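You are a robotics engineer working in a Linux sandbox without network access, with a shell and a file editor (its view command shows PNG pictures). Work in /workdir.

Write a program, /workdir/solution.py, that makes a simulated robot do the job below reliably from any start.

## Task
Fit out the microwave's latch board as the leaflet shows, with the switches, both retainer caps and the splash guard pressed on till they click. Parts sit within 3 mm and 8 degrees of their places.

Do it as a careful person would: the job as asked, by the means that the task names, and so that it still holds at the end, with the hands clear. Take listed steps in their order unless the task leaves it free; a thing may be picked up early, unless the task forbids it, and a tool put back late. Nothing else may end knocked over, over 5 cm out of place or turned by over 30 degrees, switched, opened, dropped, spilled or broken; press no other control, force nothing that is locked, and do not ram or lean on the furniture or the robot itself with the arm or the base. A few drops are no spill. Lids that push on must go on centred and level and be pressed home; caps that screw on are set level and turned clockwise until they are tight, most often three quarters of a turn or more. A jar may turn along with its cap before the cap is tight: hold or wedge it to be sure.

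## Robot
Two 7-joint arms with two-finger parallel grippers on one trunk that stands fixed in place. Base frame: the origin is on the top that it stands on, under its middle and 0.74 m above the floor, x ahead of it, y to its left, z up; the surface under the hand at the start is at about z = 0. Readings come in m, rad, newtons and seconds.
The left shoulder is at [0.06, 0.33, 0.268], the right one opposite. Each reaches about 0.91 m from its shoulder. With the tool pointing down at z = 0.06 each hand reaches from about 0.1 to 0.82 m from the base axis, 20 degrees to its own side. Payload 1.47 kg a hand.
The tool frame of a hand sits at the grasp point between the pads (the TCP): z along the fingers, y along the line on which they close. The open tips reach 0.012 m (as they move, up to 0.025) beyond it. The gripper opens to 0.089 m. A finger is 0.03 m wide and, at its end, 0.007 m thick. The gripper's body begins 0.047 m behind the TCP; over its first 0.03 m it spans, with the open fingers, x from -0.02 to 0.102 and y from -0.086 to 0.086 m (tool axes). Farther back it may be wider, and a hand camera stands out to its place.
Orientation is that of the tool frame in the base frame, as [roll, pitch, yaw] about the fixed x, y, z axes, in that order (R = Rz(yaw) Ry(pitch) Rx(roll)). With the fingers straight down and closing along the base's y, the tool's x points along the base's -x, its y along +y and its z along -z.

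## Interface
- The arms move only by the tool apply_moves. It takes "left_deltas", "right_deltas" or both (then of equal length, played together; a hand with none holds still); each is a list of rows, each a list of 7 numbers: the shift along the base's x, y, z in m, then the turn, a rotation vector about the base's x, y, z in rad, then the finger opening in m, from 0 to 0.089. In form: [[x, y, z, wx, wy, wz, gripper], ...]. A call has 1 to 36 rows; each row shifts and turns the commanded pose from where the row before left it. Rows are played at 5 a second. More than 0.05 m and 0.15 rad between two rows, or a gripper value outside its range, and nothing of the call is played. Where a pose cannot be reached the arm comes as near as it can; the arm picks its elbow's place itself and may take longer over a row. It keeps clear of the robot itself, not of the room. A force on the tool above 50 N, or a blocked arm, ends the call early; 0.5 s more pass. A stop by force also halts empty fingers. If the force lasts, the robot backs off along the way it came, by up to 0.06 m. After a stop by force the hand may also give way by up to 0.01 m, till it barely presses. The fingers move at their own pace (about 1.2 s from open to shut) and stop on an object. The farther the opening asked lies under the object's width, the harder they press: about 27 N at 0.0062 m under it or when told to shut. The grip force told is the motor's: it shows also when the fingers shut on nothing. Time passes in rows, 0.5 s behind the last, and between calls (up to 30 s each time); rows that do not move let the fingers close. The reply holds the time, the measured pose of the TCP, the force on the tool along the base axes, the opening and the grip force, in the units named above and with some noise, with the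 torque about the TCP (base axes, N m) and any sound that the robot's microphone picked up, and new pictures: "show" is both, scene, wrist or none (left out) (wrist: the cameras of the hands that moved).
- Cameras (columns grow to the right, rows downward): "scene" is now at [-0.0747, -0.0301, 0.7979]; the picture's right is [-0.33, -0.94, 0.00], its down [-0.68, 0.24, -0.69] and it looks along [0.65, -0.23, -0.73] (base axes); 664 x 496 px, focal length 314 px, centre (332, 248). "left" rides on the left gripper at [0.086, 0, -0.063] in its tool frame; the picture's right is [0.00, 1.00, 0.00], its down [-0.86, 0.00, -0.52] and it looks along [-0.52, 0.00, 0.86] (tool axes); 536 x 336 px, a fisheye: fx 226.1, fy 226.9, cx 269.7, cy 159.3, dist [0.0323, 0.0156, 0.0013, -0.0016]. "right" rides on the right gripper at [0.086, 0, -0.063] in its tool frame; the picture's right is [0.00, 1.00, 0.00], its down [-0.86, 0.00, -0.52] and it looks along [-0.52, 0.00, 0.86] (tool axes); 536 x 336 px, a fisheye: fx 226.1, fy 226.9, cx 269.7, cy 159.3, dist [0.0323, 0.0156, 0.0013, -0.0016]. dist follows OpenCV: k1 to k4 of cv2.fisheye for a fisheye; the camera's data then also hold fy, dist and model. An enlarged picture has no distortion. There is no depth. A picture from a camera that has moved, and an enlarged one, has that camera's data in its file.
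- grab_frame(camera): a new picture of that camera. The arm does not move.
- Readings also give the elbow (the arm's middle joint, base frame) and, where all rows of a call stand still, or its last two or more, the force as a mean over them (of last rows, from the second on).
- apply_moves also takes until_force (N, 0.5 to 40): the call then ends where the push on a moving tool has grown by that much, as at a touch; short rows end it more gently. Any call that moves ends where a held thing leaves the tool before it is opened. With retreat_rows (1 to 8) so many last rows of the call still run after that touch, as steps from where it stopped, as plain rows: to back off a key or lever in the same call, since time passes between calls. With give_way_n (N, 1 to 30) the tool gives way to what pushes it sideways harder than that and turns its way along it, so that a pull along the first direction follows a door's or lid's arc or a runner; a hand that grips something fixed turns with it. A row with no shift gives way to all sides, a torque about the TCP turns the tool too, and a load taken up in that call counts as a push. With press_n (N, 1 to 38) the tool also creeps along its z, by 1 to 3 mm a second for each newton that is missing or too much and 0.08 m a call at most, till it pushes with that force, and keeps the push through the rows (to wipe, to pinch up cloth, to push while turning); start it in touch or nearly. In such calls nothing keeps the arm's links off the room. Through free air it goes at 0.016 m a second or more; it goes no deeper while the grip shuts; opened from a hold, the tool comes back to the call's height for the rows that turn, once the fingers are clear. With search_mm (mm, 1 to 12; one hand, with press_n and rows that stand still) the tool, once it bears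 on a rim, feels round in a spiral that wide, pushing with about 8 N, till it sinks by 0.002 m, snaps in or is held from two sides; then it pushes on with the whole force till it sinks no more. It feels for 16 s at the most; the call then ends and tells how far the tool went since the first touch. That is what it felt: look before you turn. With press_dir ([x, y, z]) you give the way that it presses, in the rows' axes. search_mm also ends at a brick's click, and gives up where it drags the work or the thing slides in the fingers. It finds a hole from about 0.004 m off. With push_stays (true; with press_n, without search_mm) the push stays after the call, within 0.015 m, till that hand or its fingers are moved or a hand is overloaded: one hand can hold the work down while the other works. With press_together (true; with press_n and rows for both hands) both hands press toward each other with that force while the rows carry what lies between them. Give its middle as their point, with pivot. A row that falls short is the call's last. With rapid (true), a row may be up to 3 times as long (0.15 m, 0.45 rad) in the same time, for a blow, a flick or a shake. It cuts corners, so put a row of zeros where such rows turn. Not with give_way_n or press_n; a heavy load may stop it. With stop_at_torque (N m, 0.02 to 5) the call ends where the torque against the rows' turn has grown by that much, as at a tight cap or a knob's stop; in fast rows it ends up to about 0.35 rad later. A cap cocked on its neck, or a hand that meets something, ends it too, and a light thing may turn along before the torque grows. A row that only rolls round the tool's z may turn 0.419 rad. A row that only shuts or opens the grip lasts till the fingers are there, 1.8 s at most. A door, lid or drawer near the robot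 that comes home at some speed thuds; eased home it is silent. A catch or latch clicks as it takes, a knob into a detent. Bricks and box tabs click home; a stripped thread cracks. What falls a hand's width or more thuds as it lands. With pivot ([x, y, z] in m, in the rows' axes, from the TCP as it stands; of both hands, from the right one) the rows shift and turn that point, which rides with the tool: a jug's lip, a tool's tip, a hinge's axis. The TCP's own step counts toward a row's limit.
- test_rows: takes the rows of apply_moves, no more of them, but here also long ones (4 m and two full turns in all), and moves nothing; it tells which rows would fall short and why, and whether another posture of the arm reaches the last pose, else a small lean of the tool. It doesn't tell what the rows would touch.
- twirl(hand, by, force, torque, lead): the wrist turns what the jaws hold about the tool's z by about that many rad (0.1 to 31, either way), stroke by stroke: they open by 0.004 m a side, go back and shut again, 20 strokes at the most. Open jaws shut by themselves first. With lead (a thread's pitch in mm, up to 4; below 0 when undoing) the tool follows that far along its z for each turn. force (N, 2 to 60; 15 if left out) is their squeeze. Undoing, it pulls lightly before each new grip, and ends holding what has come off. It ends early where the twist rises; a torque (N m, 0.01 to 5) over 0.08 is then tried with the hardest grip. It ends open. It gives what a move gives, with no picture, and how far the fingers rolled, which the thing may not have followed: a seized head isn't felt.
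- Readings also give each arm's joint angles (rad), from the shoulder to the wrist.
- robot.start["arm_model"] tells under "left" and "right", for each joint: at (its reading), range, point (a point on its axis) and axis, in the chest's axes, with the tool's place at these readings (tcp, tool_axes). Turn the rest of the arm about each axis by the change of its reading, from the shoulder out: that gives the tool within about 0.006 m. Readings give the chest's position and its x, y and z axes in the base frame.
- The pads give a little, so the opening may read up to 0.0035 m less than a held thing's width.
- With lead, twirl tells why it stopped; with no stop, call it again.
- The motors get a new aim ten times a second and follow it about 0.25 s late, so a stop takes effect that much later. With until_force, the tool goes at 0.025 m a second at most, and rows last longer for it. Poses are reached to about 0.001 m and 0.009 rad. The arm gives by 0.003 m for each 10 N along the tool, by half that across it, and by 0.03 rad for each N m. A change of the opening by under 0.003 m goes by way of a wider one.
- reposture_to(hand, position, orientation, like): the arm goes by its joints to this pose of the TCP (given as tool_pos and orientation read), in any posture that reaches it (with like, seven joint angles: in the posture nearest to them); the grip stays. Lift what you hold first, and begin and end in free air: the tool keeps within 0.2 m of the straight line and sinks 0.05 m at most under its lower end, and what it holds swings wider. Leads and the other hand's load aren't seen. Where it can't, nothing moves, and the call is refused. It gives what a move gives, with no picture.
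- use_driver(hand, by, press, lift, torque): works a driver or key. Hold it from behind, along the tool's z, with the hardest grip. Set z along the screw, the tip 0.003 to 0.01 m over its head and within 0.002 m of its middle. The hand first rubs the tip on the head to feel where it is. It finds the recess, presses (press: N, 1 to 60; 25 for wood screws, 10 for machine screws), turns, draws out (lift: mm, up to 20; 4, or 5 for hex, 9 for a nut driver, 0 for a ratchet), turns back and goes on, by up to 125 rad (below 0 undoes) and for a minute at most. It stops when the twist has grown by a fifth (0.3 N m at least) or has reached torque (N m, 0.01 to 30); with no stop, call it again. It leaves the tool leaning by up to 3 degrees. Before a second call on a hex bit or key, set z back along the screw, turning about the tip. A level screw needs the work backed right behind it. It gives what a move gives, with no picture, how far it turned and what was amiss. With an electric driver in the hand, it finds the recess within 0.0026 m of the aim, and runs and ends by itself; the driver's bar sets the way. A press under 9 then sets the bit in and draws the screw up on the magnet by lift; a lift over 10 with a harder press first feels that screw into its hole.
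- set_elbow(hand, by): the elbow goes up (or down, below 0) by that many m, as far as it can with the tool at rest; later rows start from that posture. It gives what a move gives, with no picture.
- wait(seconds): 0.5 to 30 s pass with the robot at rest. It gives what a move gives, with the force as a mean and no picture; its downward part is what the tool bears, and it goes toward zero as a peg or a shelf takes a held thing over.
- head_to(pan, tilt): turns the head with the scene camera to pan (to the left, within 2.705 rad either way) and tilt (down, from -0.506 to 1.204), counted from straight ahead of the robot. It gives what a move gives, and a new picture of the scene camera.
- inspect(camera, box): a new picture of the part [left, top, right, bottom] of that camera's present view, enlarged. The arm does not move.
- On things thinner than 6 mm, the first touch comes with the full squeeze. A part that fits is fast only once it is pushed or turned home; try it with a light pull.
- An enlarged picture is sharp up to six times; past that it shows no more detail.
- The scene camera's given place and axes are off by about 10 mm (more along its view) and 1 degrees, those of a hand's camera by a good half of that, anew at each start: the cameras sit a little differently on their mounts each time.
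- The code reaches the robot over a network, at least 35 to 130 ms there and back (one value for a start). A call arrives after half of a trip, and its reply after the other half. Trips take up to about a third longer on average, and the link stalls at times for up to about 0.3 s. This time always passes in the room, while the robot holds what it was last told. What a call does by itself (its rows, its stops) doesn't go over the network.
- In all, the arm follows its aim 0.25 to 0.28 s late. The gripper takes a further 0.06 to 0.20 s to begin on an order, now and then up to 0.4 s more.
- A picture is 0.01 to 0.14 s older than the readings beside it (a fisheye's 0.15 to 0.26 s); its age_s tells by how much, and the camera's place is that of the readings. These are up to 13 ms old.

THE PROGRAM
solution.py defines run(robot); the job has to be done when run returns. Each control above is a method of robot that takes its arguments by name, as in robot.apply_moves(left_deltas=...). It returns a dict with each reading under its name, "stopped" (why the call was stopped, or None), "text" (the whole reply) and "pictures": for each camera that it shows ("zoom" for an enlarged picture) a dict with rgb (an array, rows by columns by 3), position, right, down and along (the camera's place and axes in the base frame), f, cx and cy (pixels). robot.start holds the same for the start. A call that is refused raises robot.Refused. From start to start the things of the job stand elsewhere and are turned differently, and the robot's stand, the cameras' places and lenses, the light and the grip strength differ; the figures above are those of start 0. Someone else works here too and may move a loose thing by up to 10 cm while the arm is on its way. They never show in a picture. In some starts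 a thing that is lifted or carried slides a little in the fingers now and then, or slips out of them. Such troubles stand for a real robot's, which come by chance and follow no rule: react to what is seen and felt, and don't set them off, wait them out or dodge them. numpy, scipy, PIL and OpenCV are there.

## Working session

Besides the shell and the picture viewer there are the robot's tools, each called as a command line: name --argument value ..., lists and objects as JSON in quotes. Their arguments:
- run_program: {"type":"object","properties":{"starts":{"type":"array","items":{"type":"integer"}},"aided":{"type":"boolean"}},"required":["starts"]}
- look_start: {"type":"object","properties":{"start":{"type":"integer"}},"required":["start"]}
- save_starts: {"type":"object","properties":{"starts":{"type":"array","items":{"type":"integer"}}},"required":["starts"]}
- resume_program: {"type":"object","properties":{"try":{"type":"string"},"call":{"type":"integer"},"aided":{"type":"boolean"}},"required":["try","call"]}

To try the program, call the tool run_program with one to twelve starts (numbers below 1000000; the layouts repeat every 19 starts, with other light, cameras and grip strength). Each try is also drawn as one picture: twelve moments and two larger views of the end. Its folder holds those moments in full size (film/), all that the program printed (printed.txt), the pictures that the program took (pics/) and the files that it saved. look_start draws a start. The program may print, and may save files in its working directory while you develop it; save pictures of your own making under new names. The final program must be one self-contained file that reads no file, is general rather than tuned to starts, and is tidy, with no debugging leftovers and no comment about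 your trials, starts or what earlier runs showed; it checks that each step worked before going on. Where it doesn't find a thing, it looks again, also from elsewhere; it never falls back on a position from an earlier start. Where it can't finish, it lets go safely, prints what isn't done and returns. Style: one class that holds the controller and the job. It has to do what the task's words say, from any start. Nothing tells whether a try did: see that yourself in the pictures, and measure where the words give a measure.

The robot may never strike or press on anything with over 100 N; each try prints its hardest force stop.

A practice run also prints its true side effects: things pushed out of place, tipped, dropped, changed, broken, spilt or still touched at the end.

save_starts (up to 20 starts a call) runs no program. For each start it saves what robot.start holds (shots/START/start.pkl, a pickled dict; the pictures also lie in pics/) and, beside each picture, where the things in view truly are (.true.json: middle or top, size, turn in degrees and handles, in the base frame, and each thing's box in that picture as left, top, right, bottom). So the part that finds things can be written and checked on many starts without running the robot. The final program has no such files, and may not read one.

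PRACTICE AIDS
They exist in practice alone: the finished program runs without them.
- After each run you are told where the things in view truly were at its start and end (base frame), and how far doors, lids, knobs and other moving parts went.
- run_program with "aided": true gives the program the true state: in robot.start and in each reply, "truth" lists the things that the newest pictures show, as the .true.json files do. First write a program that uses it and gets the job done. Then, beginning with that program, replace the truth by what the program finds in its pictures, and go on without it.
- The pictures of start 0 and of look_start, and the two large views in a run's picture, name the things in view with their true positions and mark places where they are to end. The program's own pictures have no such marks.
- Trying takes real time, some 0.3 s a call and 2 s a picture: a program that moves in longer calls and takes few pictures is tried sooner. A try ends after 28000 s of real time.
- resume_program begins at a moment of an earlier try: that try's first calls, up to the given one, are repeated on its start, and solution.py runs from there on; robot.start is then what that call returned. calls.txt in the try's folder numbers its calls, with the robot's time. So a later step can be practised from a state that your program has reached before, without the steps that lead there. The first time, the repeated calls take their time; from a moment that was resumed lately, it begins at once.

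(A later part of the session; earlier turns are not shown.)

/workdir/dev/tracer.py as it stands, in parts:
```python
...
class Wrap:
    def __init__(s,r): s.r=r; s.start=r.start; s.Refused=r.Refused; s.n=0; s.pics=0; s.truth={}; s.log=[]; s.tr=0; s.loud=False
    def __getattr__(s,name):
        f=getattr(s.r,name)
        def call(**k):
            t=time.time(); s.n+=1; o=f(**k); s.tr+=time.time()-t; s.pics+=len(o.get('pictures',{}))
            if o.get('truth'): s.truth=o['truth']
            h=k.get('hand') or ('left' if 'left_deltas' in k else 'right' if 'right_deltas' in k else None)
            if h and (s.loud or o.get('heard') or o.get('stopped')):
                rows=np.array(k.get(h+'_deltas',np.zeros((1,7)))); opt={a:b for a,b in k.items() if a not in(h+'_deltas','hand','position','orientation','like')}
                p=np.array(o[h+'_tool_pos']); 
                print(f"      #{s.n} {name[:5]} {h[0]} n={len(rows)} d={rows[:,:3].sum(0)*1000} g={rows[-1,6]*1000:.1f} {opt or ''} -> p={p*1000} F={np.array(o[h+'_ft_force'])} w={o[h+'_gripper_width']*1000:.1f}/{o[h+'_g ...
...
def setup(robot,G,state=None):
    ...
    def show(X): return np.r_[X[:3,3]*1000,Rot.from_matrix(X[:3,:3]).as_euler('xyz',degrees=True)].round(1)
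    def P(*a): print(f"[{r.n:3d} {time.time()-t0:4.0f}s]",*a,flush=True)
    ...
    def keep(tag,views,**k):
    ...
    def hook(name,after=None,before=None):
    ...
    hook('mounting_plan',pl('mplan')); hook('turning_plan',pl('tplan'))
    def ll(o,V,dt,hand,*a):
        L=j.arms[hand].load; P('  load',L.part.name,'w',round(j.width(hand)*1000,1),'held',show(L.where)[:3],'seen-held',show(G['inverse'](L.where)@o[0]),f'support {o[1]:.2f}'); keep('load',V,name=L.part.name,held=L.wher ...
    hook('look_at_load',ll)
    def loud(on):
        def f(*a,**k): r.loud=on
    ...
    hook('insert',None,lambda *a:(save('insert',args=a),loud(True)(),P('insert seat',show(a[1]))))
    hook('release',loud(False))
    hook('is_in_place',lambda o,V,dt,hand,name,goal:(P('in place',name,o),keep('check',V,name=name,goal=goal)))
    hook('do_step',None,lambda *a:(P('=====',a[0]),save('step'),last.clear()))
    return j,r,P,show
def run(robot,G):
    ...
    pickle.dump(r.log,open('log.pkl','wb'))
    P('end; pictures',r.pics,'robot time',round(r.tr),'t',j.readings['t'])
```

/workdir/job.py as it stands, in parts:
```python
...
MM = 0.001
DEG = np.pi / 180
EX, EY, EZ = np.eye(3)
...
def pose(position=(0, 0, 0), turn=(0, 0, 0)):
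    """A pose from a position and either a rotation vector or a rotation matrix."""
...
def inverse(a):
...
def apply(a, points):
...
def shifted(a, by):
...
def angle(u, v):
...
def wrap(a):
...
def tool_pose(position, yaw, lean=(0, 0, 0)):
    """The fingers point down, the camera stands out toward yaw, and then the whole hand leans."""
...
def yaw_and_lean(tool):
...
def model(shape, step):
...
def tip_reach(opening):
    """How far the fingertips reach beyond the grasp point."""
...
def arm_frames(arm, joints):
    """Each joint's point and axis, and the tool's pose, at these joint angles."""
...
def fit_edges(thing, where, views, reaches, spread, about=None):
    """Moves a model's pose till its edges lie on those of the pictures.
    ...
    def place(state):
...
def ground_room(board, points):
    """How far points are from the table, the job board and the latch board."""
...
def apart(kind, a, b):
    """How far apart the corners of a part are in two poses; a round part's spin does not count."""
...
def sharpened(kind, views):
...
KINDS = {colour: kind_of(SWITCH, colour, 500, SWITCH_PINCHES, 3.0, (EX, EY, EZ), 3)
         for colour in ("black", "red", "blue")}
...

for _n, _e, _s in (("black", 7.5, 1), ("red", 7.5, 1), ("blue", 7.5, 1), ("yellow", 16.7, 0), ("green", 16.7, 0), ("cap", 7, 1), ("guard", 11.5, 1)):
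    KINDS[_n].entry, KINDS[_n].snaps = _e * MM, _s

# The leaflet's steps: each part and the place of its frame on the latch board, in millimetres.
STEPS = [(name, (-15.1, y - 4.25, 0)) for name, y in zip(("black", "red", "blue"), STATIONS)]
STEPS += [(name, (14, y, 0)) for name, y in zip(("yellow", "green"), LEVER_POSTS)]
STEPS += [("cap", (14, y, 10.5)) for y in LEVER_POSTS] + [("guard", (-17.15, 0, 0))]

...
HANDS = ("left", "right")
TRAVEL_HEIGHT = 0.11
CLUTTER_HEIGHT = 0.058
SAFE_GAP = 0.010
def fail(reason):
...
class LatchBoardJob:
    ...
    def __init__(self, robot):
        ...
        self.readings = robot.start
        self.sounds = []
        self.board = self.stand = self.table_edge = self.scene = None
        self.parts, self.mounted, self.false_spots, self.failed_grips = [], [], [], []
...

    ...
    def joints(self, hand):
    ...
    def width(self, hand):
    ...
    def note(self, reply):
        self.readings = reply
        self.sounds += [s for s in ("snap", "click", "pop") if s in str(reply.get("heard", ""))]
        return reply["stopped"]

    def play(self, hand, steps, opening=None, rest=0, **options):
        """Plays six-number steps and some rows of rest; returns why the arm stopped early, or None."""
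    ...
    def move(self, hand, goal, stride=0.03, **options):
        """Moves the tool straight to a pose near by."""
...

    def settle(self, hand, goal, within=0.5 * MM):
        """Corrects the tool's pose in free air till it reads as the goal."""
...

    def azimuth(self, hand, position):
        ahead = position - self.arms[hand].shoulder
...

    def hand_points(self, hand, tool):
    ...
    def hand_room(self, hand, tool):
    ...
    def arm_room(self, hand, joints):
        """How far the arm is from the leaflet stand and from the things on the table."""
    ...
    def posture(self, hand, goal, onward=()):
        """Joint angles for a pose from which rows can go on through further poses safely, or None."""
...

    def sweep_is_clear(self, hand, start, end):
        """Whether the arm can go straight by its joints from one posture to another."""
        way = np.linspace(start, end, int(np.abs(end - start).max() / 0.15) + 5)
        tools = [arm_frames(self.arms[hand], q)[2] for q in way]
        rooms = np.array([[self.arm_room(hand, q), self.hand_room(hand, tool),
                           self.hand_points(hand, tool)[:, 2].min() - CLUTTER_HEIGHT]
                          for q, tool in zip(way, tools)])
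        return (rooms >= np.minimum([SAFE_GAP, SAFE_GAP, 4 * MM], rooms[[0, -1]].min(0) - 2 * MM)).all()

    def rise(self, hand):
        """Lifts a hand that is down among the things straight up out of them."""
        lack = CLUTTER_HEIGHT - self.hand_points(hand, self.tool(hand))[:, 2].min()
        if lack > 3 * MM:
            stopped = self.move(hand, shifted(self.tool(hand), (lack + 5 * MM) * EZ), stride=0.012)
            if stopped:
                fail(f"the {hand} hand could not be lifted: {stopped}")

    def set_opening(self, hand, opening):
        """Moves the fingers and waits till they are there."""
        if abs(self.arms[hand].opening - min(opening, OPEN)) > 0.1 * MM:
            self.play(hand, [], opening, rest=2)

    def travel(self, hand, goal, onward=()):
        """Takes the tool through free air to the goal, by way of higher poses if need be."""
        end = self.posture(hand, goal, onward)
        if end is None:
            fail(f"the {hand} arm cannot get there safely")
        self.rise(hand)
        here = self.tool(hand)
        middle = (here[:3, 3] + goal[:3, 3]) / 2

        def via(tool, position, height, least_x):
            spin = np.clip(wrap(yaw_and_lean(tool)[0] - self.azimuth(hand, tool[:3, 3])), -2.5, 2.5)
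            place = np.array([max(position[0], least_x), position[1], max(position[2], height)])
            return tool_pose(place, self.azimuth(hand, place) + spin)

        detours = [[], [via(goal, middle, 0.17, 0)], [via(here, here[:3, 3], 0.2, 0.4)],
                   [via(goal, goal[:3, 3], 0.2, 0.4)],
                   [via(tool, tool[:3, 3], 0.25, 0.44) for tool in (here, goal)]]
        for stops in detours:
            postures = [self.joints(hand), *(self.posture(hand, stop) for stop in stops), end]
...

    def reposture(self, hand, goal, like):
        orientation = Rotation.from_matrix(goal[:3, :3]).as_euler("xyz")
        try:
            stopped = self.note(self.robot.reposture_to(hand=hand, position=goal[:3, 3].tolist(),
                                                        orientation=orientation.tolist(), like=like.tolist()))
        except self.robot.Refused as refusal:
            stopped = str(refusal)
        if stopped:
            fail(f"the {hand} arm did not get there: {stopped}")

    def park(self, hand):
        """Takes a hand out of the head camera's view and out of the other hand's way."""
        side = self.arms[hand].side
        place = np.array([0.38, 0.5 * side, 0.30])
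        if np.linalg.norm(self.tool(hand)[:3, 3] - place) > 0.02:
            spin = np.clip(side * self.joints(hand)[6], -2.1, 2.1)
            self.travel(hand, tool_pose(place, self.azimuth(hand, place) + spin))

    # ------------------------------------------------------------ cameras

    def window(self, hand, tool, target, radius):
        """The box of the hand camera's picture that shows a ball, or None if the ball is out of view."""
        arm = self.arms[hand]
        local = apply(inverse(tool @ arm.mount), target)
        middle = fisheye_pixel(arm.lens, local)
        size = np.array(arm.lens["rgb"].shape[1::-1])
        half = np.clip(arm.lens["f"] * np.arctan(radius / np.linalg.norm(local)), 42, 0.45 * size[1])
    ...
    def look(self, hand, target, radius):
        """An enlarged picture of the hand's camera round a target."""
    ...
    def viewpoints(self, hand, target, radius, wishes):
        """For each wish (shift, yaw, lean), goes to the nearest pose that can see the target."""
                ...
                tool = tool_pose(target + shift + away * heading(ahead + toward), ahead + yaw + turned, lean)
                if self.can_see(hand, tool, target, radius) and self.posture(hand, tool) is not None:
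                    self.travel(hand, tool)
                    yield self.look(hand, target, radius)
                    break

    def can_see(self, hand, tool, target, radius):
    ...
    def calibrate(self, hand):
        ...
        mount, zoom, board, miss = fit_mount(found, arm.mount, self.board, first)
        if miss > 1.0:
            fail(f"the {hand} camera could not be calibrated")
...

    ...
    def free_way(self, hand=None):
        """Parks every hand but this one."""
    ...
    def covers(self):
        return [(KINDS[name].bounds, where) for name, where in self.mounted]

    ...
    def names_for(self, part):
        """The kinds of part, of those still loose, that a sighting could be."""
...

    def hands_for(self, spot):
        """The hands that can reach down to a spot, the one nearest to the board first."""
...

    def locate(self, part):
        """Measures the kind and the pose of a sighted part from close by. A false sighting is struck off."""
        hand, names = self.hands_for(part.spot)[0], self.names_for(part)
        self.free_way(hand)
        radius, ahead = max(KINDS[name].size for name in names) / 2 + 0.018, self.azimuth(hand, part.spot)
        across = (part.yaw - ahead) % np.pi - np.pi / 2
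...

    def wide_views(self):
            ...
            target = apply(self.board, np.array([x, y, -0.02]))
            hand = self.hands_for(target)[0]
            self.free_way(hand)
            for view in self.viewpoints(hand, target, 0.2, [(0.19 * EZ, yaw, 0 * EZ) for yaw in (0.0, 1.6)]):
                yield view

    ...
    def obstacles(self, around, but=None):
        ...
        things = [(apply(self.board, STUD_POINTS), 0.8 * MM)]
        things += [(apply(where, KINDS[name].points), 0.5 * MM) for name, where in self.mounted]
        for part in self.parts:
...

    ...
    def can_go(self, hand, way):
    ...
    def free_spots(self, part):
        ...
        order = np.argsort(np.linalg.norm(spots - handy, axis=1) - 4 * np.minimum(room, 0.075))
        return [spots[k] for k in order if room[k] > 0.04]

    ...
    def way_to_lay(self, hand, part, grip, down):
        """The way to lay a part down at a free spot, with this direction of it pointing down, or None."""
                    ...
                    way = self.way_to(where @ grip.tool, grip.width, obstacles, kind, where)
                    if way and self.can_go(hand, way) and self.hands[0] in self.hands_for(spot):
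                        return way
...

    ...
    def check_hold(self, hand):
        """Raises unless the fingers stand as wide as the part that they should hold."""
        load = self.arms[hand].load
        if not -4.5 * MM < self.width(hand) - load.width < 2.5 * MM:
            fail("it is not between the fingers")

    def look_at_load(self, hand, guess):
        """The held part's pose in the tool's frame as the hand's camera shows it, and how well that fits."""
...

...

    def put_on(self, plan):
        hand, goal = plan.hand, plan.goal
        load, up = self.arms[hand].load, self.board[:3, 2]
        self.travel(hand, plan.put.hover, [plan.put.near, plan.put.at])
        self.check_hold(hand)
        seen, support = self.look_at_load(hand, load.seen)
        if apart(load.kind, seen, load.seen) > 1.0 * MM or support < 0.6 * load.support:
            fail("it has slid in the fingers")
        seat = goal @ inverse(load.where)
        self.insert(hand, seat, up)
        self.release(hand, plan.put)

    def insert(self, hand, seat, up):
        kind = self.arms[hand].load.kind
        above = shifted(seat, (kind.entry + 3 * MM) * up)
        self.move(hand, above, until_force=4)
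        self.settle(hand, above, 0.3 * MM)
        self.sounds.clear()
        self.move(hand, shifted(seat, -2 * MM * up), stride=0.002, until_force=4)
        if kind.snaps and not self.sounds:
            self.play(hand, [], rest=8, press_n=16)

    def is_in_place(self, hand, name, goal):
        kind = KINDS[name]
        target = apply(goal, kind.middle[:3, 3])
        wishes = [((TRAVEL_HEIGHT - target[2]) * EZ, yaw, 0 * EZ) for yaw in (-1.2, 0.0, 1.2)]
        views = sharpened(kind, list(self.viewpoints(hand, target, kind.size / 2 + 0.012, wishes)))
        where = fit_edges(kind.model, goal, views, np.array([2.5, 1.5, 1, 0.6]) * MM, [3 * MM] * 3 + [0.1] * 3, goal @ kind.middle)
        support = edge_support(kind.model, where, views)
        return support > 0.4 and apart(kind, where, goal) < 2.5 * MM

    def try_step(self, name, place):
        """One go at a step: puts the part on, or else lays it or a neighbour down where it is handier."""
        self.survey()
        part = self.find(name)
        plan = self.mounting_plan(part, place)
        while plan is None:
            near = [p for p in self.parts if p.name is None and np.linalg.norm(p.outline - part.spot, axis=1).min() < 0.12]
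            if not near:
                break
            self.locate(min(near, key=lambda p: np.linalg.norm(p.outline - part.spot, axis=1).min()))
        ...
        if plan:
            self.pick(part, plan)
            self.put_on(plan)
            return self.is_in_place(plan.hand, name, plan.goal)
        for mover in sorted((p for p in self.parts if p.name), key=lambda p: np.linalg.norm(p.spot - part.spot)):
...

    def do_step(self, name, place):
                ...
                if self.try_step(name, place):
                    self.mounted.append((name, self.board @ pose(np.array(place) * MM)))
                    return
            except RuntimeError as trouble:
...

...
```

```bash
cd /workdir && python - <<'E'
p='src/m_motion.py'; s=open(p).read()
a=s.index('    def settle(self'); b=s.index('    def azimuth(self')
s=s[:a]+'''    def feel_to(self, hand, goal, force=3):
        """Moves slowly toward a pose till the tool touches something; returns how far it stays short."""
        for _ in range(4):
            start = self.tool(hand)[:3, 3]
            stopped = self.move(hand, goal, stride=3 * MM, until_force=force)
            if not stopped:
                return 0.0
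            short = np.linalg.norm(goal[:3, 3] - self.tool(hand)[:3, 3])
            if short < 5 * MM or np.linalg.norm(self.tool(hand)[:3, 3] - start) < 1.5 * MM:
                break
        return short

'''+s[b:]
a=s.index('    def sweep_is_clear(self'); b=s.index('    def rise(self')
s=s[:a]+'''    def sweep_is_clear(self, hand, start, end):
        """Whether the arm can go straight by its joints from one posture to another."""
        way = np.linspace(start, end, int(np.abs(end - start).max() / 0.15) + 5)
        tools = [arm_frames(self.arms[hand], q)[2] for q in way]
        track = np.array([tool[:3, 3] for tool in tools])
        stray = np.linalg.norm(track[:, None] - np.linspace(track[0], track[-1], 20), axis=2).min(1)
        if stray.max() > 0.18 or track[:, 2].min() < track[[0, -1], 2].min() - 0.04:
            return False
        rooms = np.array([[self.arm_room(hand, q), self.hand_room(hand, tool),
                           self.hand_points(hand, tool)[:, 2].min() - CLUTTER_HEIGHT]
                          for q, tool in zip(way, tools)])
        return (rooms >= np.minimum([SAFE_GAP, SAFE_GAP, 4 * MM], rooms[[0, -1]].min(0) - 2 * MM)).all()

    def stopovers(self, hand, here, goal):
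        """Upright poses above and between two poses, and in front of the stand, the nearest first."""
        start, end, front = here[:3, 3], goal[:3, 3], apply(self.board, 0.08 * EX)
        spins = [np.clip(wrap(yaw_and_lean(t)[0] - self.azimuth(hand, t[:3, 3])), -2.5, 2.5) for t in (goal, here)]
        spots = [(start + end) / 2, start, end, front]
        spots += [np.array([front[0], p[1], 0]) for p in spots[:3]]
        places = [np.array([p[0], p[1], z]) for p, z in product(spots, (0.16, 0.24, 0.33))]
        places.sort(key=lambda p: np.linalg.norm(p - start) + np.linalg.norm(p - end))
        return [tool_pose(p, self.azimuth(hand, p) + spin) for p, spin in product(places, spins)]

    def route(self, hand, goal, end):
        """The (pose, joint angles) stops on a safe way to a posture, or None."""
        here, reached = self.joints(hand), []
        if self.sweep_is_clear(hand, here, end):
            return [(goal, end)]
        reached, apart_yet = [(here, [])], []
        for stop in self.stopovers(hand, self.tool(hand), goal):
            like = self.posture(hand, stop)
            if like is None:
                continue
            way = next((way for q, way in reached if self.sweep_is_clear(hand, q, like)), None)
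            to_end = self.sweep_is_clear(hand, like, end)
            if way is None:
                apart_yet += [(stop, like)] * to_end
                continue
            way = way + [(stop, like)]
            last = [] if to_end else next(([s] for s in apart_yet if self.sweep_is_clear(hand, like, s[1])), None)
            if last is not None:
                return way + last + [(goal, end)]
            reached.append((like, way))
        return None

'''+s[b:]
s=s.replace("here, reached = self.joints(hand), []\n","here = self.joints(hand)\n").replace("apart_yet","near_end").replace("* to_end","* bool(to_end)")
a=s.index('    def travel(self'); b=s.index('    def park(self')
s=s[:a]+'''    def reposture(self, hand, goal, like):
        """Takes the arm by its joints to a pose; False if the robot refuses."""
        orientation = Rotation.from_matrix(goal[:3, :3]).as_euler("xyz")
        try:
            stopped = self.note(self.robot.reposture_to(hand=hand, position=goal[:3, 3].tolist(),
                                                        orientation=orientation.tolist(), like=like.tolist()))
        except self.robot.Refused:
            return False
        if stopped:
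            fail(f"the {hand} arm was stopped on its way: {stopped}")
        return True

    def reach(self, hand, goal, onward=()):
        """Takes the tool through free air to the goal; False if there is no safe way."""
        end = self.posture(hand, goal, onward)
        if end is None:
            return False
        self.rise(hand)
        stops = self.route(hand, goal, end)
        return stops is not None and all(self.reposture(hand, *stop) for stop in stops)

    def travel(self, hand, goal, onward=()):
        if not self.reach(hand, goal, onward):
            fail(f"the {hand} arm has no safe way")

'''+s[b:]
s=s.replace('''                if self.can_see(hand, tool, target, radius) and self.posture(hand, tool) is not None:
                    self.travel(hand, tool)
                    yield''','''                if self.can_see(hand, tool, target, radius) and self.reach(hand, tool):
                    yield''')
s=s.replace('''        self.sounds += [s for s in ("snap", "click", "pop") if s in str(reply.get("heard", ""))]''','''        heard = str(reply.get("heard", ""))
        self.clicks += heard.count("snap") - heard.count("pop")''')
s=s.replace("        self.sounds = []\n","        self.clicks = 0\n        self.hands = HANDS\n")
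s=s.replace("        if miss > 1.0:","        if miss > 0.6:")
open(p,'w').write(s)

p='src/n_find.py'; s=open(p).read()
s=s.replace("        return [(KINDS[name].bounds, where) for name, where in self.mounted]","        return [(KINDS[part.name].bounds, part.where) for part in self.mounted]")
s=s.replace('''        hand, names = self.hands_for(part.spot)[0], self.names_for(part)
        self.free_way(hand)
''','''        hand, names = self.looking_hand(part.spot), self.names_for(part)
''')
s=s.replace('''            hand = self.hands_for(target)[0]
            self.free_way(hand)
''','''            hand = self.looking_hand(target)
''')
a=s.index('    def hands_for(self'); b=s.index('    def locate(self')
s=s[:a]+'''    def looking_hand(self, spot):
        """The hand to look at a spot with, once the other is out of its way."""
        first, second = (np.linalg.norm((self.arms[hand].shoulder - spot)[:2]) for hand in self.hands)
        hand = self.hands[int(first > 0.62 and second < first)]
        self.free_way(hand)
        return hand

'''+s[b:]
open(p,'w').write(s)

p='src/o_handle.py'; s=open(p).read()
s=s.replace("things += [(apply(where, KINDS[name].points), 0.5 * MM) for name, where in self.mounted]","things += [(apply(part.where, KINDS[part.name].points), 0.5 * MM) for part in self.mounted]")
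s=s.replace('''                    if way and self.can_go(hand, way) and self.hands[0] in self.hands_for(spot):''','''                    if way and self.can_go(hand, way):''')
s=s.replace('''        return [spots[k] for k in order if room[k] > 0.04]''','''        reach = np.linalg.norm((spots - self.arms[self.hands[0]].shoulder)[:, :2], axis=1)
        return [spots[k] for k in order if room[k] > 0.04 and 0.3 < reach[k] < 0.64]''')
a=s.index('    def look_at_load(self'); 
s=s[:a]+'''    def check_load(self, hand):
        """Measures with the hand's camera how the part lies in the fingers; raises if it has slid far."""
        load, tool = self.arms[hand].load, self.tool(hand)
        kind, about = load.kind, tool @ pose(apply(load.where, load.kind.middle[:3, 3]))
        views = sharpened(kind, [self.look(hand, about[:3, 3], min(kind.size / 2 + 0.012, 0.06))])
        spread = [0.02 * MM, 0.5 * MM, 3 * MM, 0.003, 0.05, 0.05]
        guesses = [shifted(tool @ load.where, slide * tool[:3, 2]) for slide in np.arange(-4, 7, 2) * MM]
        fits = [fit_edges(kind.model, g, views, np.array([1.5, 1, 0.6, 0.4]) * MM, spread, about) for g in guesses]
        support, where = max(((edge_support(kind.model, fit, views), fit) for fit in fits), key=lambda fit: fit[0])
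        seen = inverse(tool) @ where
        slide = np.linalg.norm(apply(where, kind.middle[:3, 3]) - about[:3, 3])
        if support < 0.4 or slide > 4 * MM or angle(seen[:3, 2], load.where[:3, 2]) > 7 * DEG:
            fail("it has slid in the fingers")
        load.where = shifted(load.where, seen[:3, 3] - load.where[:3, 3]) if kind.round else seen

    def pick(self, part, plan):
        """Grips a located part and lifts it; raises if it is not there or not held."""
        hand, grip, way = plan.hand, plan.grip, plan.pick
        self.free_way(hand)
        self.failed_grips.append(way.at)
        self.travel(hand, way.hover, [way.near, way.at])
        self.set_opening(hand, way.opening)
        blocked = self.feel_to(hand, way.near) > 0
        if not blocked:
            self.reposture(hand, way.near, self.joints(hand))
            blocked = self.feel_to(hand, way.at) > 2.5 * MM
        if blocked:
            self.move(hand, shifted(way.near, 0.01 * EZ))
            fail("something is in the fingers' way")
        self.play(hand, [], grip.width - 8 * MM, rest=3)
        centre = tip_reach(grip.width) * EZ
        offset = apply(inverse(self.tool(hand)) @ way.at, centre) - centre
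        self.arms[hand].load = Record(kind=KINDS[part.name], part=part, grip=grip,
                                      where=shifted(inverse(grip.tool), offset * [1, 0, 1]))
        self.check_hold(hand)
        self.rise(hand)
        self.check_hold(hand)
        self.failed_grips.pop()

    def release(self, hand, opening):
        """Opens the fingers a little and draws them off the part."""
        self.set_opening(hand, opening)
        self.arms[hand].load = None
        self.move(hand, self.tool(hand) @ pose(-0.018 * EZ), stride=0.006)
        self.rise(hand)

    def lay_down(self, hand, way):
        """Lowers the held part till it touches the ground, and lets go."""
        self.travel(hand, way.hover, [way.near, way.at])
        self.check_hold(hand)
        self.feel_to(hand, shifted(way.at, -3 * MM * EZ), 2)
        self.release(hand, way.opening)

    def let_go(self):
        """After a mishap: lays down what a hand still holds, and lifts both hands clear."""
        for hand, arm in self.arms.items():
            load = arm.load
            if load is not None and self.width(hand) > arm.opening + 2 * MM:
                where = self.tool(hand) @ load.where
                if ground_room(self.board, apply(where, load.kind.model.corners)).min() > 3 * MM:
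                    way = self.way_to_lay(hand, load.part, load.grip, -where[2, :3])
                    if way:
                        self.reach(hand, way.hover, [way.near, way.at])
                    self.feel_to(hand, shifted(self.tool(hand), -0.3 * EZ), 2)
            if load is not None:
                self.release(hand, self.width(hand) + 8 * MM)
            self.rise(hand)
'''
s=s.replace("self.width(hand) - load.width < 2.5","self.width(hand) - load.grip.width < 2.5")
open(p,'w').write(s)

p='src/p_mount.py'; s=open(p).read()
a=s.index('    def put_on(self'); b=s.index('    def try_step(self')
s=s[:a]+'''    def put_on(self, plan):
        """Carries the held part to its place, feels for its pins or its post, presses it on and lets go."""
        hand, load, up = plan.hand, self.arms[plan.hand].load, self.board[:3, 2]
        self.travel(hand, plan.put.hover, [plan.put.near, plan.put.at])
        self.check_hold(hand)
        self.check_load(hand)
        seat = plan.goal @ inverse(load.where)
        self.reposture(hand, shifted(seat, 0.026 * up), self.joints(hand))
        self.insert(hand, seat, up)
        self.release(hand, plan.put.opening)

    def insert(self, hand, seat, up):
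        load = self.arms[hand].load
        self.clicks = 0
        self.move(hand, shifted(seat, -2 * MM * up), stride=2 * MM, until_force=3)
        for force in load.kind.presses:
            height = (self.tool(hand)[:3, 3] - seat[:3, 3]) @ up
            if self.clicks > 0 if load.kind.snaps else height < 2.5 * MM:
                return
            self.play(hand, [], rest=3, press_n=force, search_mm=3)
        height = (self.tool(hand)[:3, 3] - seat[:3, 3]) @ up
        if self.clicks < 1 and height > 2.5 * MM:
            self.rise(hand)
            fail("it does not go onto its place")

    def press_home(self, part):
        """Presses on a part in its place with the shut fingertips."""
        hand, way = part.hand, part.way
        self.free_way(hand)
        self.travel(hand, way.hover, [way.near, way.at])
        self.set_opening(hand, 0)
        self.move(hand, way.at, stride=3 * MM, until_force=3)
        self.play(hand, [], rest=8, press_n=25)
        self.move(hand, way.hover, stride=0.01)

    def is_in_place(self, part):
        """Whether the hand's camera shows a part well within its place."""
        kind, goal = KINDS[part.name], part.where
        target = apply(goal, kind.middle[:3, 3])
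        wishes = [((TRAVEL_HEIGHT - target[2]) * EZ, yaw, 0 * EZ) for yaw in (-1.0, 1.0)]
        views = sharpened(kind, list(self.viewpoints(part.hand, target, kind.size / 2 + 0.012, wishes)))
        if not views:
            fail("its place cannot be seen")
        where = fit_edges(kind.model, goal, views, np.array([2.5, 1.5, 1, 0.6]) * MM, [3 * MM] * 3 + [0.1] * 3,
                          goal @ kind.middle)
        return edge_support(kind.model, where, views) > 0.35 and apart(kind, where, goal) < 2.5 * MM

    def mount(self, part, plan):
        """Puts a located part on, and makes sure that it is in its place and has clicked."""
        self.pick(part, plan)
        self.put_on(plan)
        placed = Record(name=part.name, where=plan.goal, hand=plan.hand, way=plan.put)
        if not self.is_in_place(placed):
            fail("it does not sit in its place")
        due = int(KINDS[part.name].snaps)
        for other in [placed, *self.mounted[::-1]]:
            if self.clicks < due and KINDS[other.name].snaps:
                self.press_home(other)
        if self.clicks < due:
            fail("it has not clicked")
        self.mounted.append(placed)

'''+s[b:]
s=s.replace('''            self.pick(part, plan)
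            self.put_on(plan)
            return self.is_in_place(plan.hand, name, plan.goal)''','''            self.mount(part, plan)
            return True''')
s=s.replace('''                    self.mounted.append((name, self.board @ pose(np.array(place) * MM)))
''','')
open(p,'w').write(s)

p='src/e_grips.py'; s=open(p).read()
a=s.index('for _n, _e, _s in'); b=s.index("# The leaflet's steps")
s=s[:a]+'''for _n, _e, _s in (("black", (12, 18), 1), ("red", (12, 18), 1), ("blue", (12, 18), 1), ("yellow", (8, 8), 0), ("green", (8, 8), 0), ("cap", (18, 22), 1), ("guard", (18, 22), 1)):
    KINDS[_n].presses, KINDS[_n].snaps = _e, _s

'''+s[b:]
s=s.replace("(-15.1, y - 4.25, 0)","(-15.1, y - 4.0, 0)").replace("(14, y, 10.5)","(14, y, 10)")
open(p,'w').write(s)

p='dev/tracer.py'; s=open(p).read()
a=s.index("    def ll(o"); b=s.index("    def loud(on)")
s=s[:a]+'''    es=G['edge_support']; fits=[]
    def edge_support(m,w,v):
        o=es(m,w,v); fits.append((o,w)); return o
    G['edge_support']=edge_support
    def always(name,fn):
        f=getattr(j,name)
        def g(*a):
            n=len(last); fits.clear(); pre=copy.copy(j.arms[a[0]].load) if isinstance(a[0],str) else None
            try: return f(*a)
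            finally:
                if fits: fn(last[n:],max(fits,key=lambda x:x[0]),pre,*a)
        setattr(j,name,g)
    def ll(V,fit,L,hand):
        seen=G['inverse'](j.tool(hand))@fit[1]
        P('  load',L.part.name,'w',round(j.width(hand)*1000,1),'held',show(L.where)[:3],'seen-held',show(G['inverse'](L.where)@seen),f'support {fit[0]:.2f}'); keep('load',V,name=L.part.name,held=L.where,seen=seen)
    always('check_load',ll)
    def ip(V,fit,_,part):
        P('in place',part.name,len(V),show(G['inverse'](part.where)@fit[1]),f'support {fit[0]:.2f} clicks',j.clicks); keep('check',V,name=part.name,goal=part.where,seen=fit[1])
    always('is_in_place',ip)
    hook('press_home',None,lambda p:P('PRESS HOME',p.name))
'''+s[b:]
s=s.replace("""    hook('is_in_place',lambda o,V,dt,hand,name,goal:(P('in place',name,o),keep('check',V,name=name,goal=goal)))
""","")
s=s.replace("hook('release',loud(False))","hook('release',None,loud(False))")
s=s.replace("[:110]","[22:80]")
s=s.replace("o=f(**k); s.tr","o=s.attempt(f,name,k); s.tr").replace("    def __getattr__(s,name):","""    def attempt(s,f,name,k):
        try: return f(**k)
        except s.Refused as e: print('      REFUSED',name,k.get('hand'),np.round(k.get('position',0),3),str(e)[:150]); raise
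    def __getattr__(s,name):""")
s=s.replace("    P('end; pictures'","    print('\\n'*3+'.'*1500)\n    P('mounted',len(j.mounted),'end; pictures'")
open(p,'w').write(s)
E
./build.sh trace && python -c "import job" && python -m pyflakes job.py 2>/dev/null
```

```text
(no output)
```

run_program --starts '[0,1,2,3,4,5,6,7,8,9]' --aided true

```text
start 0: the program ran to its end; ended at 727 s after 431 calls; force stops 0; side effects: none; picture: runs/018_start0/film.png
truly, at the start (base frame, m): yellow switch lever middle [0.513, -0.346, 0.013], turned 127.0 degrees; green switch lever middle [0.533, 0.094, 0.017], turned -178.0 degrees; black door switch middle [0.604, -0.098, 0.005], turned 47.0 degrees; red door switch middle [0.458, -0.271, 0.017], turned -44.0 degrees; blue door switch middle [0.417, 0.18, 0.005], turned -8.0 degrees; black retainer cap middle [0.605, 0.034, 0.006], turned 104.0 degrees; black retainer cap middle [0.455, 0.048, 0.018], turned 106.0 degrees; splash guard middle [0.496, -0.09, 0.026], turned -84.0 degrees; latch leaflet middle [0.224, -0.234, 0.133], turned 89.0 degrees; latch board middle [0.402, -0.11, 0.03], turned 90.0 degrees; latch job board middle [0.45, -0.11, 0.006], turned 90.0 degrees
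truly, at the end (base frame, m): yellow switch lever middle [0.411, -0.162, 0.035], turned 90.0 degrees; green switch lever middle [0.412, -0.077, 0.035], turned 90.0 degrees; black door switch middle [0.388, -0.176, 0.035], turned 90.0 degrees; red door switch middle [0.388, -0.11, 0.035], turned 90.0 degrees; blue door switch middle [0.388, -0.044, 0.035], turned 90.0 degrees; black retainer cap middle [0.416, -0.15, 0.046], turned -121.0 degrees; black retainer cap middle [0.416, -0.077, 0.046], turned -169.0 degrees; splash guard middle [0.384, -0.11, 0.044], turned 90.0 degrees; latch leaflet middle [0.224, -0.234, 0.133], turned 89.0 degrees; blue work t-shirt middle [0.339, 0.821, 0.016]
 on the tool changed by as much as was 
      #393 apply r n=36 d=[   0.5   -0.6 -106.9] g=0.0 {'until_force': 2} -> p=[ 502.  -196.8   53.9] F=[0.4 0.1 0.4] w=6.2/26.0  t hand): the force on the tool changed by as much as was a
[399  954s] survey grey[99,-87]/6677
[409  978s]   search guard 3 [100.9 -86.7 -18.2  -0.   -0.  -13.1] merit 0.79 lead 0.08
[409  978s] mplan guard right w=6.6 open=16.6 pick [100.5 -86.6  24. ] lean 0 put [-17.6   0.   42.2] lean 0 0.2s
[419 1013s]   load guard w 5.9 held [-0.4  0.4 41.4] seen-held [ 0.5 -0.1 -0.  -0.6  0.  -0.1] support 0.51
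[420 1015s] insert seat [ 384.  -109.8   71.4  180.    -0.6   89.8]
      #421 apply r n=15 d=[  0.2   0.1 -28.2] g=0.0 {'until_force': 3} -> p=[ 383.8 -109.6   71.1] F=[ 0.6  1.1 -2.6] w=5.9/26.6 snap ht hand): the force on the tool changed by as much as was 
[430 1033s] in place guard 2 [-0.6 -0.1  0.4 -0.2 -0.7 -0.1] support 0.66 clicks 1
Not done: []



............................................................................................................................................................................................................................................................................................................................................................................................................................................................................................................................................................................................................................................................................................................................................................................................................................................................................................................................................................................................................................................................................................................................................................................................................................................................................................................................................................................................................................................................................................................................................................
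[431 1034s] mounted 8 end; pictures 102 robot time 919 t 726.7

start 1: the program ran to its end; ended at 874 s after 437 calls; force stops 0; side effects: none; picture: runs/018_start1/film.png
truly, at the start (base frame, m): yellow switch lever middle [0.575, 0.003, 0.005], turned -39.0 degrees; green switch lever middle [0.457, 0.127, 0.017], turned 106.0 degrees; black door switch middle [0.432, -0.081, 0.017], turned -79.0 degrees; red door switch middle [0.458, -0.231, 0.005], turned -143.0 degrees; blue door switch middle [0.496, 0.294, 0.005], turned 71.0 degrees; black retainer cap middle [0.293, 0.258, 0.018], turned -59.0 degrees; black retainer cap middle [0.368, 0.322, 0.006], turned -165.0 degrees; splash guard middle [0.539, 0.0, 0.011], turned -91.0 degrees; latch board middle [0.352, 0.04, 0.03], turned 90.0 degrees; latch leaflet middle [0.163, -0.003, 0.133], turned 92.0 degrees; latch job board middle [0.4, 0.04, 0.006], turned 90.0 degrees
truly, at the end (base frame, m): yellow switch lever middle [0.362, -0.012, 0.035], turned 90.0 degrees; green switch lever middle [0.362, 0.073, 0.035], turned 90.0 degrees; black door switch middle [0.338, -0.026, 0.035], turned 91.0 degrees; red door switch middle [0.338, 0.04, 0.035], turned 90.0 degrees; blue door switch middle [0.338, 0.106, 0.035], turned 90.0 degrees; black retainer cap middle [0.366, 0.0, 0.046], turned 41.0 degrees; black retainer cap middle [0.366, 0.073, 0.046], turned 39.0 degrees; splash guard middle [0.539, 0.0, 0.011], turned -91.0 degrees
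187,-40]/6146
[400 1080s]   search guard 3 [176.9 -39.8  -9.5 179.7 -49.6  -0.6] merit 0.71 lead 0.22
[400 1080s] mplan guard NONE 0.0s
[400 1091s] tplan guard NONE 11.2s
guard: there is no way to grip it
[403 1102s] survey grey[187,-41]/6146
[412 1119s]   search guard 3 [176.7 -39.6  -9.7 179.9 -49.6  -0.8] merit 0.74 lead 0.08
[412 1119s] mplan guard NONE 0.0s
[412 1128s] tplan guard NONE 9.6s
guard: there is no way to grip it
[415 1139s] survey grey[187,-41]/6259
[424 1156s]   search guard 3 [176.7 -39.9  -9.7 179.8 -49.6  -0.7] merit 0.75 lead 0.21
[424 1156s] mplan guard NONE 0.0s
[424 1164s] tplan guard NONE 8.7s
guard: there is no way to grip it
[427 1175s] survey grey[187,-41]/6175
[436 1189s]   search guard 3 [176.3 -39.7  -9.7 179.9 -49.6  -0.8] merit 0.72 lead 0.21
[436 1189s] mplan guard NONE 0.0s
[436 1197s] tplan guard NONE 8.2s
guard: there is no way to grip it
Stopped: too many tries
Not done: ['guard']



........................................................................................................................................................................................................................................................................................................................................................................................................................................................................................................................................................................................................................................................................................................................................................................................................................................................................................................................................................................................................................................................................................................................................................................................................................................................................................................................................................................................................................................................................................................................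....................................
[437 1203s] mounted 7 end; pictures 132 robot time 923 t 874.3

start 2: the program ran to its end; ended at 602 s after 341 calls; force stops 0; side effects: none; picture: runs/018_start2/film.png
truly, at the start (base frame, m): yellow switch lever middle [0.429, -0.504, 0.005], turned -82.0 degrees; green switch lever middle [0.5, -0.103, 0.017], turned 105.0 degrees; black door switch middle [0.602, -0.327, 0.005], turned 166.0 degrees; red door switch middle [0.605, -0.404, 0.005], turned 9.0 degrees; blue door switch middle [0.304, -0.045, 0.005], turned 85.0 degrees; black retainer cap middle [0.604, -0.027, 0.006], turned 131.0 degrees; black retainer cap middle [0.536, 0.01, 0.018], turned -21.0 degrees; splash guard middle [0.552, -0.223, 0.021], turned 145.0 degrees; latch leaflet middle [0.224, -0.291, 0.133], turned 90.0 degrees; latch board middle [0.402, -0.21, 0.03], turned 90.0 degrees; latch job board middle [0.45, -0.21, 0.006], turned 90.0 degrees
truly, at the end (base frame, m): yellow switch lever middle [0.412, -0.262, 0.035], turned 90.0 degrees; green switch lever middle [0.412, -0.177, 0.035], turned 91.0 degrees; black door switch middle [0.388, -0.276, 0.035], turned 90.0 degrees; red door switch middle [0.388, -0.21, 0.035], turned 90.0 degrees; blue door switch middle [0.388, -0.144, 0.035], turned 91.0 degrees; black retainer cap middle [0.416, -0.177, 0.046], turned 52.0 degrees; black retainer cap middle [0.416, -0.25, 0.046], turned -178.0 degrees; splash guard middle [0.385, -0.21, 0.044], turned 90.0 degrees; latch leaflet middle [0.224, -0.291, 0.133], turned 90.0 degrees; blue work t-shirt middle [0.339, 0.721, 0.016]; latch board middle [0.402, -0.21, 0.03], turned 90.0 degrees; latch job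 board middle [0.45, -0.21, 0.006], turned 90.0 degrees
-0.2  1. ] w=0.0/21.5  ht hand): the force on the tool changed by as much as was 
      #305 apply r n=8 d=[0. 0. 0.] g=0.0 {'press_n': 25} -> p=[ 416.2 -176.4   75.5] F=[-9.8 -5.5 25.5] w=0.0/21.9 snap 
[306  783s] ===== guard
[309  788s] survey grey[147,-16]/4577
[319  810s]   search guard 3 [145.  -17.8 -20.5   9.7  31.4  60.4] merit 0.81 lead 0.26
[319  810s] mplan guard right w=6.6 open=16.6 pick [161.8  -2.8  15.2] lean 33 put [-17.6   0.   42.2] lean 0 0.2s
[329  835s]   load guard w 6.0 held [-0.7  0.4 42.5] seen-held [-0.5 -0.   1.5  0.6 -0.1 -0.1] support 0.56
[330  837s] insert seat [ 384.4 -209.    71.  -180.     0.6   90.2]
      #331 apply r n=15 d=[  0.5  -0.6 -28.1] g=0.0 {'until_force': 3} -> p=[ 383.9 -208.8   72.6] F=[ 0.2 -1.5  0.7] w=6.0/27.2 snap ht hand): the force on the tool changed by as much as was 
[340  855s] in place guard 2 [ 0.   0.   0.7  0.  -0.   0.2] support 0.65 clicks 1
Not done: []



...............................................................................................................................................................................................................................................................................................................................................................................................................................................................................................................................................................................................................................................................................................................................................................................................................................................................................................................................................................................................................................................................................................................................................................................................................................................................................................................................................................................................................................................................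.............................................................................................
[341  859s] mounted 8 end; pictures 80 robot time 762 t 602.4

start 3: the program ran to its end; ended at 772 s after 447 calls; force stops 0; side effects: none; picture: runs/018_start3/film.png
truly, at the start (base frame, m): yellow switch lever middle [0.309, -0.111, 0.017], turned -177.0 degrees; green switch lever middle [0.3, 0.357, 0.005], turned 127.0 degrees; black door switch middle [0.571, 0.014, 0.005], turned 88.0 degrees; red door switch middle [0.538, 0.176, 0.005], turned 73.0 degrees; blue door switch middle [0.277, 0.245, 0.009], turned 68.0 degrees; black retainer cap middle [0.484, 0.235, 0.018], turned 175.0 degrees; black retainer cap middle [0.535, 0.29, 0.006], turned 66.0 degrees; splash guard middle [0.465, 0.04, 0.026], turned 90.0 degrees; latch board middle [0.352, 0.04, 0.03], turned 90.0 degrees; latch leaflet middle [0.162, -0.002, 0.133], turned 91.0 degrees; latch job board middle [0.4, 0.04, 0.006], turned 90.0 degrees
truly, at the end (base frame, m): yellow switch lever middle [0.309, -0.111, 0.017], turned -177.0 degrees; green switch lever middle [0.386, 0.196, 0.017], turned -22.0 degrees; black door switch middle [0.338, -0.026, 0.035], turned 90.0 degrees; red door switch middle [0.338, 0.04, 0.035], turned 90.0 degrees; blue door switch middle [0.277, 0.245, 0.009], turned 68.0 degrees; black retainer cap middle [0.484, 0.235, 0.018], turned 175.0 degrees; black retainer cap middle [0.535, 0.29, 0.006], turned 66.0 degrees; splash guard middle [0.466, 0.04, 0.026], turned 90.0 degrees
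 -> p=[383.7 192.5  38.9] F=[ 0.4 -1.1 -0.4] w=13.2/18.8  t hand): the force on the tool changed by as much as was a
[414  968s] survey grey[112,0]/6404 green[35,156]/1003 yellow[-44,-150]/434 blue[-74,201]/316 black?[122,0]/515 black[187,251]/207 black[135,196]/188
[425  990s]   search blue 3 [-71.9 198.7 -22.1 -30.2 -89.8   8. ] merit 0.84 lead 0.04
[425  990s] mplan blue NONE 0.0s
[434 1020s]   search green 3 [  32.3  152.3  -18.    -0.    -0.  -112.8] merit 0.86 lead 0.35
[434 1020s] mplan blue NONE 0.0s
[434 1021s] tplan blue NONE 1.6s
[434 1022s] tplan green left w=14.1 open=24.1 pick [ 32.3 152.3   9.5] lean 0 put [ 31.5 152.7   9.4] lean 0 1.0s
      #443 apply l n=19 d=[  0.1  -0.  -54. ] g=6.1 {'until_force': 2} -> p=[383.1 192.7  40. ] F=[-0.8  0.2  0.4] w=13.4/18.5  t hand): the force on the tool changed by as much as was a
Stopped: too many tries
Not done: ['blue', 'yellow', 'green', 'cap', 'cap', 'guard']



........................................................................................................................................................................................................................................................................................................................................................................................................................................................................................................................................................................................................................................................................................................................................................................................................................................................................................................................................................................................................................................................................................................................................................................................................................................................................................................................................................................................................................................................................................................................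....................................
[447 1053s] mounted 2 end; pictures 107 robot time 892 t 772.2

start 4: the program ran to its end; ended at 861 s after 486 calls; force stops 0; side effects: none; picture: runs/018_start4/film.png
truly, at the start (base frame, m): yellow switch lever middle [0.33, -0.028, 0.017], turned 90.0 degrees; green switch lever middle [0.515, 0.418, 0.005], turned -147.0 degrees; black door switch middle [0.408, -0.015, 0.017], turned 34.0 degrees; red door switch middle [0.557, 0.247, 0.005], turned -64.0 degrees; blue door switch middle [0.28, 0.44, 0.005], turned -137.0 degrees; black retainer cap middle [0.247, 0.291, 0.006], turned 75.0 degrees; black retainer cap middle [0.551, 0.047, 0.006], turned -124.0 degrees; splash guard middle [0.465, 0.14, 0.026], turned 90.0 degrees; latch board middle [0.352, 0.14, 0.03], turned 90.0 degrees; latch job board middle [0.4, 0.14, 0.006], turned 90.0 degrees; latch leaflet middle [0.159, 0.02, 0.133], turned 90.0 degrees
truly, at the end (base frame, m): yellow switch lever middle [0.362, 0.089, 0.035], turned 90.0 degrees; green switch lever middle [0.362, 0.173, 0.035], turned 90.0 degrees; black door switch middle [0.338, 0.075, 0.035], turned 89.0 degrees; red door switch middle [0.338, 0.141, 0.035], turned 90.0 degrees; blue door switch middle [0.338, 0.207, 0.035], turned 90.0 degrees; black retainer cap middle [0.366, 0.173, 0.046], turned 111.0 degrees; black retainer cap middle [0.366, 0.1, 0.046], turned 29.0 degrees; splash guard middle [0.334, 0.14, 0.044], turned 90.0 degrees
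11.5] lean 26 put [106.3  88.3  26.8] lean 21 11.6s
      #448 apply l n=19 d=[  6.8   1.5 -53.6] g=42.0 {'until_force': 2} -> p=[459.9 228.8  57.2] F=[-0.1  0.4  0.2] w=49.7/20.5  t hand): the force on the tool changed by as much as was a
[454 1069s] survey grey[99,86]/6245
[464 1085s]   search guard 3 [100.9  86.8 -18.2   0.    0.   15.3] merit 0.83 lead 0.11
[464 1086s] mplan guard left w=6.6 open=16.6 pick [100.6  86.7  24. ] lean 0 put [-17.5   0.   42.2] lean 0 0.1s
[474 1104s]   load guard w 5.8 held [ 0.4  0.4 41.7] seen-held [-0.2 -0.2 -0.2 -0.7 -0.  -0.3] support 0.48
[475 1105s] insert seat [334.5 139.5  71.8 180.   -0.7  90.2]
      #476 apply l n=15 d=[ -0.2  -0.3 -28.1] g=0.0 {'until_force': 3} -> p=[334.  139.7  71.5] F=[ 0.3 -0.3 -1.4] w=5.8/27.7 snap t hand): the force on the tool changed by as much as was a
[485 1123s] in place guard 2 [-0.7  0.1 -0.2  0.  -0.1  0.1] support 0.67 clicks 1
Not done: []



........................................................................................................................................................................................................................................................................................................................................................................................................................................................................................................................................................................................................................................................................................................................................................................................................................................................................................................................................................................................................................................................................................................................................................................................................................................................................................................................................................................................................................................................................................................................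....................................
[486 1124s] mounted 8 end; pictures 118 robot time 985 t 860.6

start 5: the program ran to its end; ended at 712 s after 397 calls; force stops 0; side effects: none; picture: runs/018_start5/film.png
truly, at the start (base frame, m): yellow switch lever middle [0.434, -0.14, 0.017], turned 1.0 degrees; green switch lever middle [0.562, 0.066, 0.005], turned -15.0 degrees; black door switch middle [0.571, -0.055, 0.005], turned -98.0 degrees; red door switch middle [0.54, -0.237, 0.005], turned 14.0 degrees; blue door switch middle [0.365, 0.337, 0.005], turned 133.0 degrees; black retainer cap middle [0.459, -0.046, 0.018], turned 124.0 degrees; black retainer cap middle [0.393, 0.286, 0.006], turned 147.0 degrees; splash guard middle [0.51, 0.207, 0.021], turned -128.0 degrees; latch board middle [0.352, 0.04, 0.03], turned 90.0 degrees; latch job board middle [0.4, 0.04, 0.006], turned 90.0 degrees; latch leaflet middle [0.169, -0.02, 0.133], turned 88.0 degrees
truly, at the end (base frame, m): yellow switch lever middle [0.362, -0.012, 0.035], turned 90.0 degrees; green switch lever middle [0.362, 0.073, 0.035], turned 90.0 degrees; black door switch middle [0.338, -0.026, 0.035], turned 90.0 degrees; red door switch middle [0.338, 0.04, 0.035], turned 90.0 degrees; blue door switch middle [0.338, 0.106, 0.035], turned 90.0 degrees; black retainer cap middle [0.366, 0.0, 0.046], turned 37.0 degrees; black retainer cap middle [0.366, 0.073, 0.046], turned 180.0 degrees; splash guard middle [0.335, 0.04, 0.044], turned 90.0 degrees
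 0. ] support 0.73 clicks 1
[361  896s] ===== guard
[364  901s] survey grey[166,170]/5043
[373  925s]   search guard 3 [160.6 161.9 -21.6   9.2  23.  145.6] merit 0.82 lead 0.23
[373  925s] mplan guard left w=6.6 open=16.6 pick [151.3 176.5  16.9] lean 25 put [-17.6   0.   42.2] lean 0 0.4s
[384  961s]   load guard w 6.1 held [ 0.1  0.4 41.6] seen-held [-0.1 -0.3 -3.8 -1.   0.  -0. ] support 0.60
[385  962s] insert seat [334.4  39.2  75.3 180.   -1.   90.1]
      #386 apply l n=15 d=[ -0.1   0.5 -28.1] g=0.0 {'until_force': 3} -> p=[334.4  39.2  85.9] F=[-0.4  0.8 -1. ] w=6.1/27.5  t hand): the force on the tool changed by as much as was a
      #387 apply l n=3 d=[0. 0. 0.] g=0.0 {'press_n': 18, 'search_mm': 3} -> p=[334.   39.9  75.8] F=[0.  0.  0.8] w=6.1/27.4 snap  hand): it sank and bears again, or is held from two sides
[396  987s] in place guard 2 [-0.1  0.1  0.5  0.1 -1.8 -0.5] support 0.68 clicks 1
Not done: []
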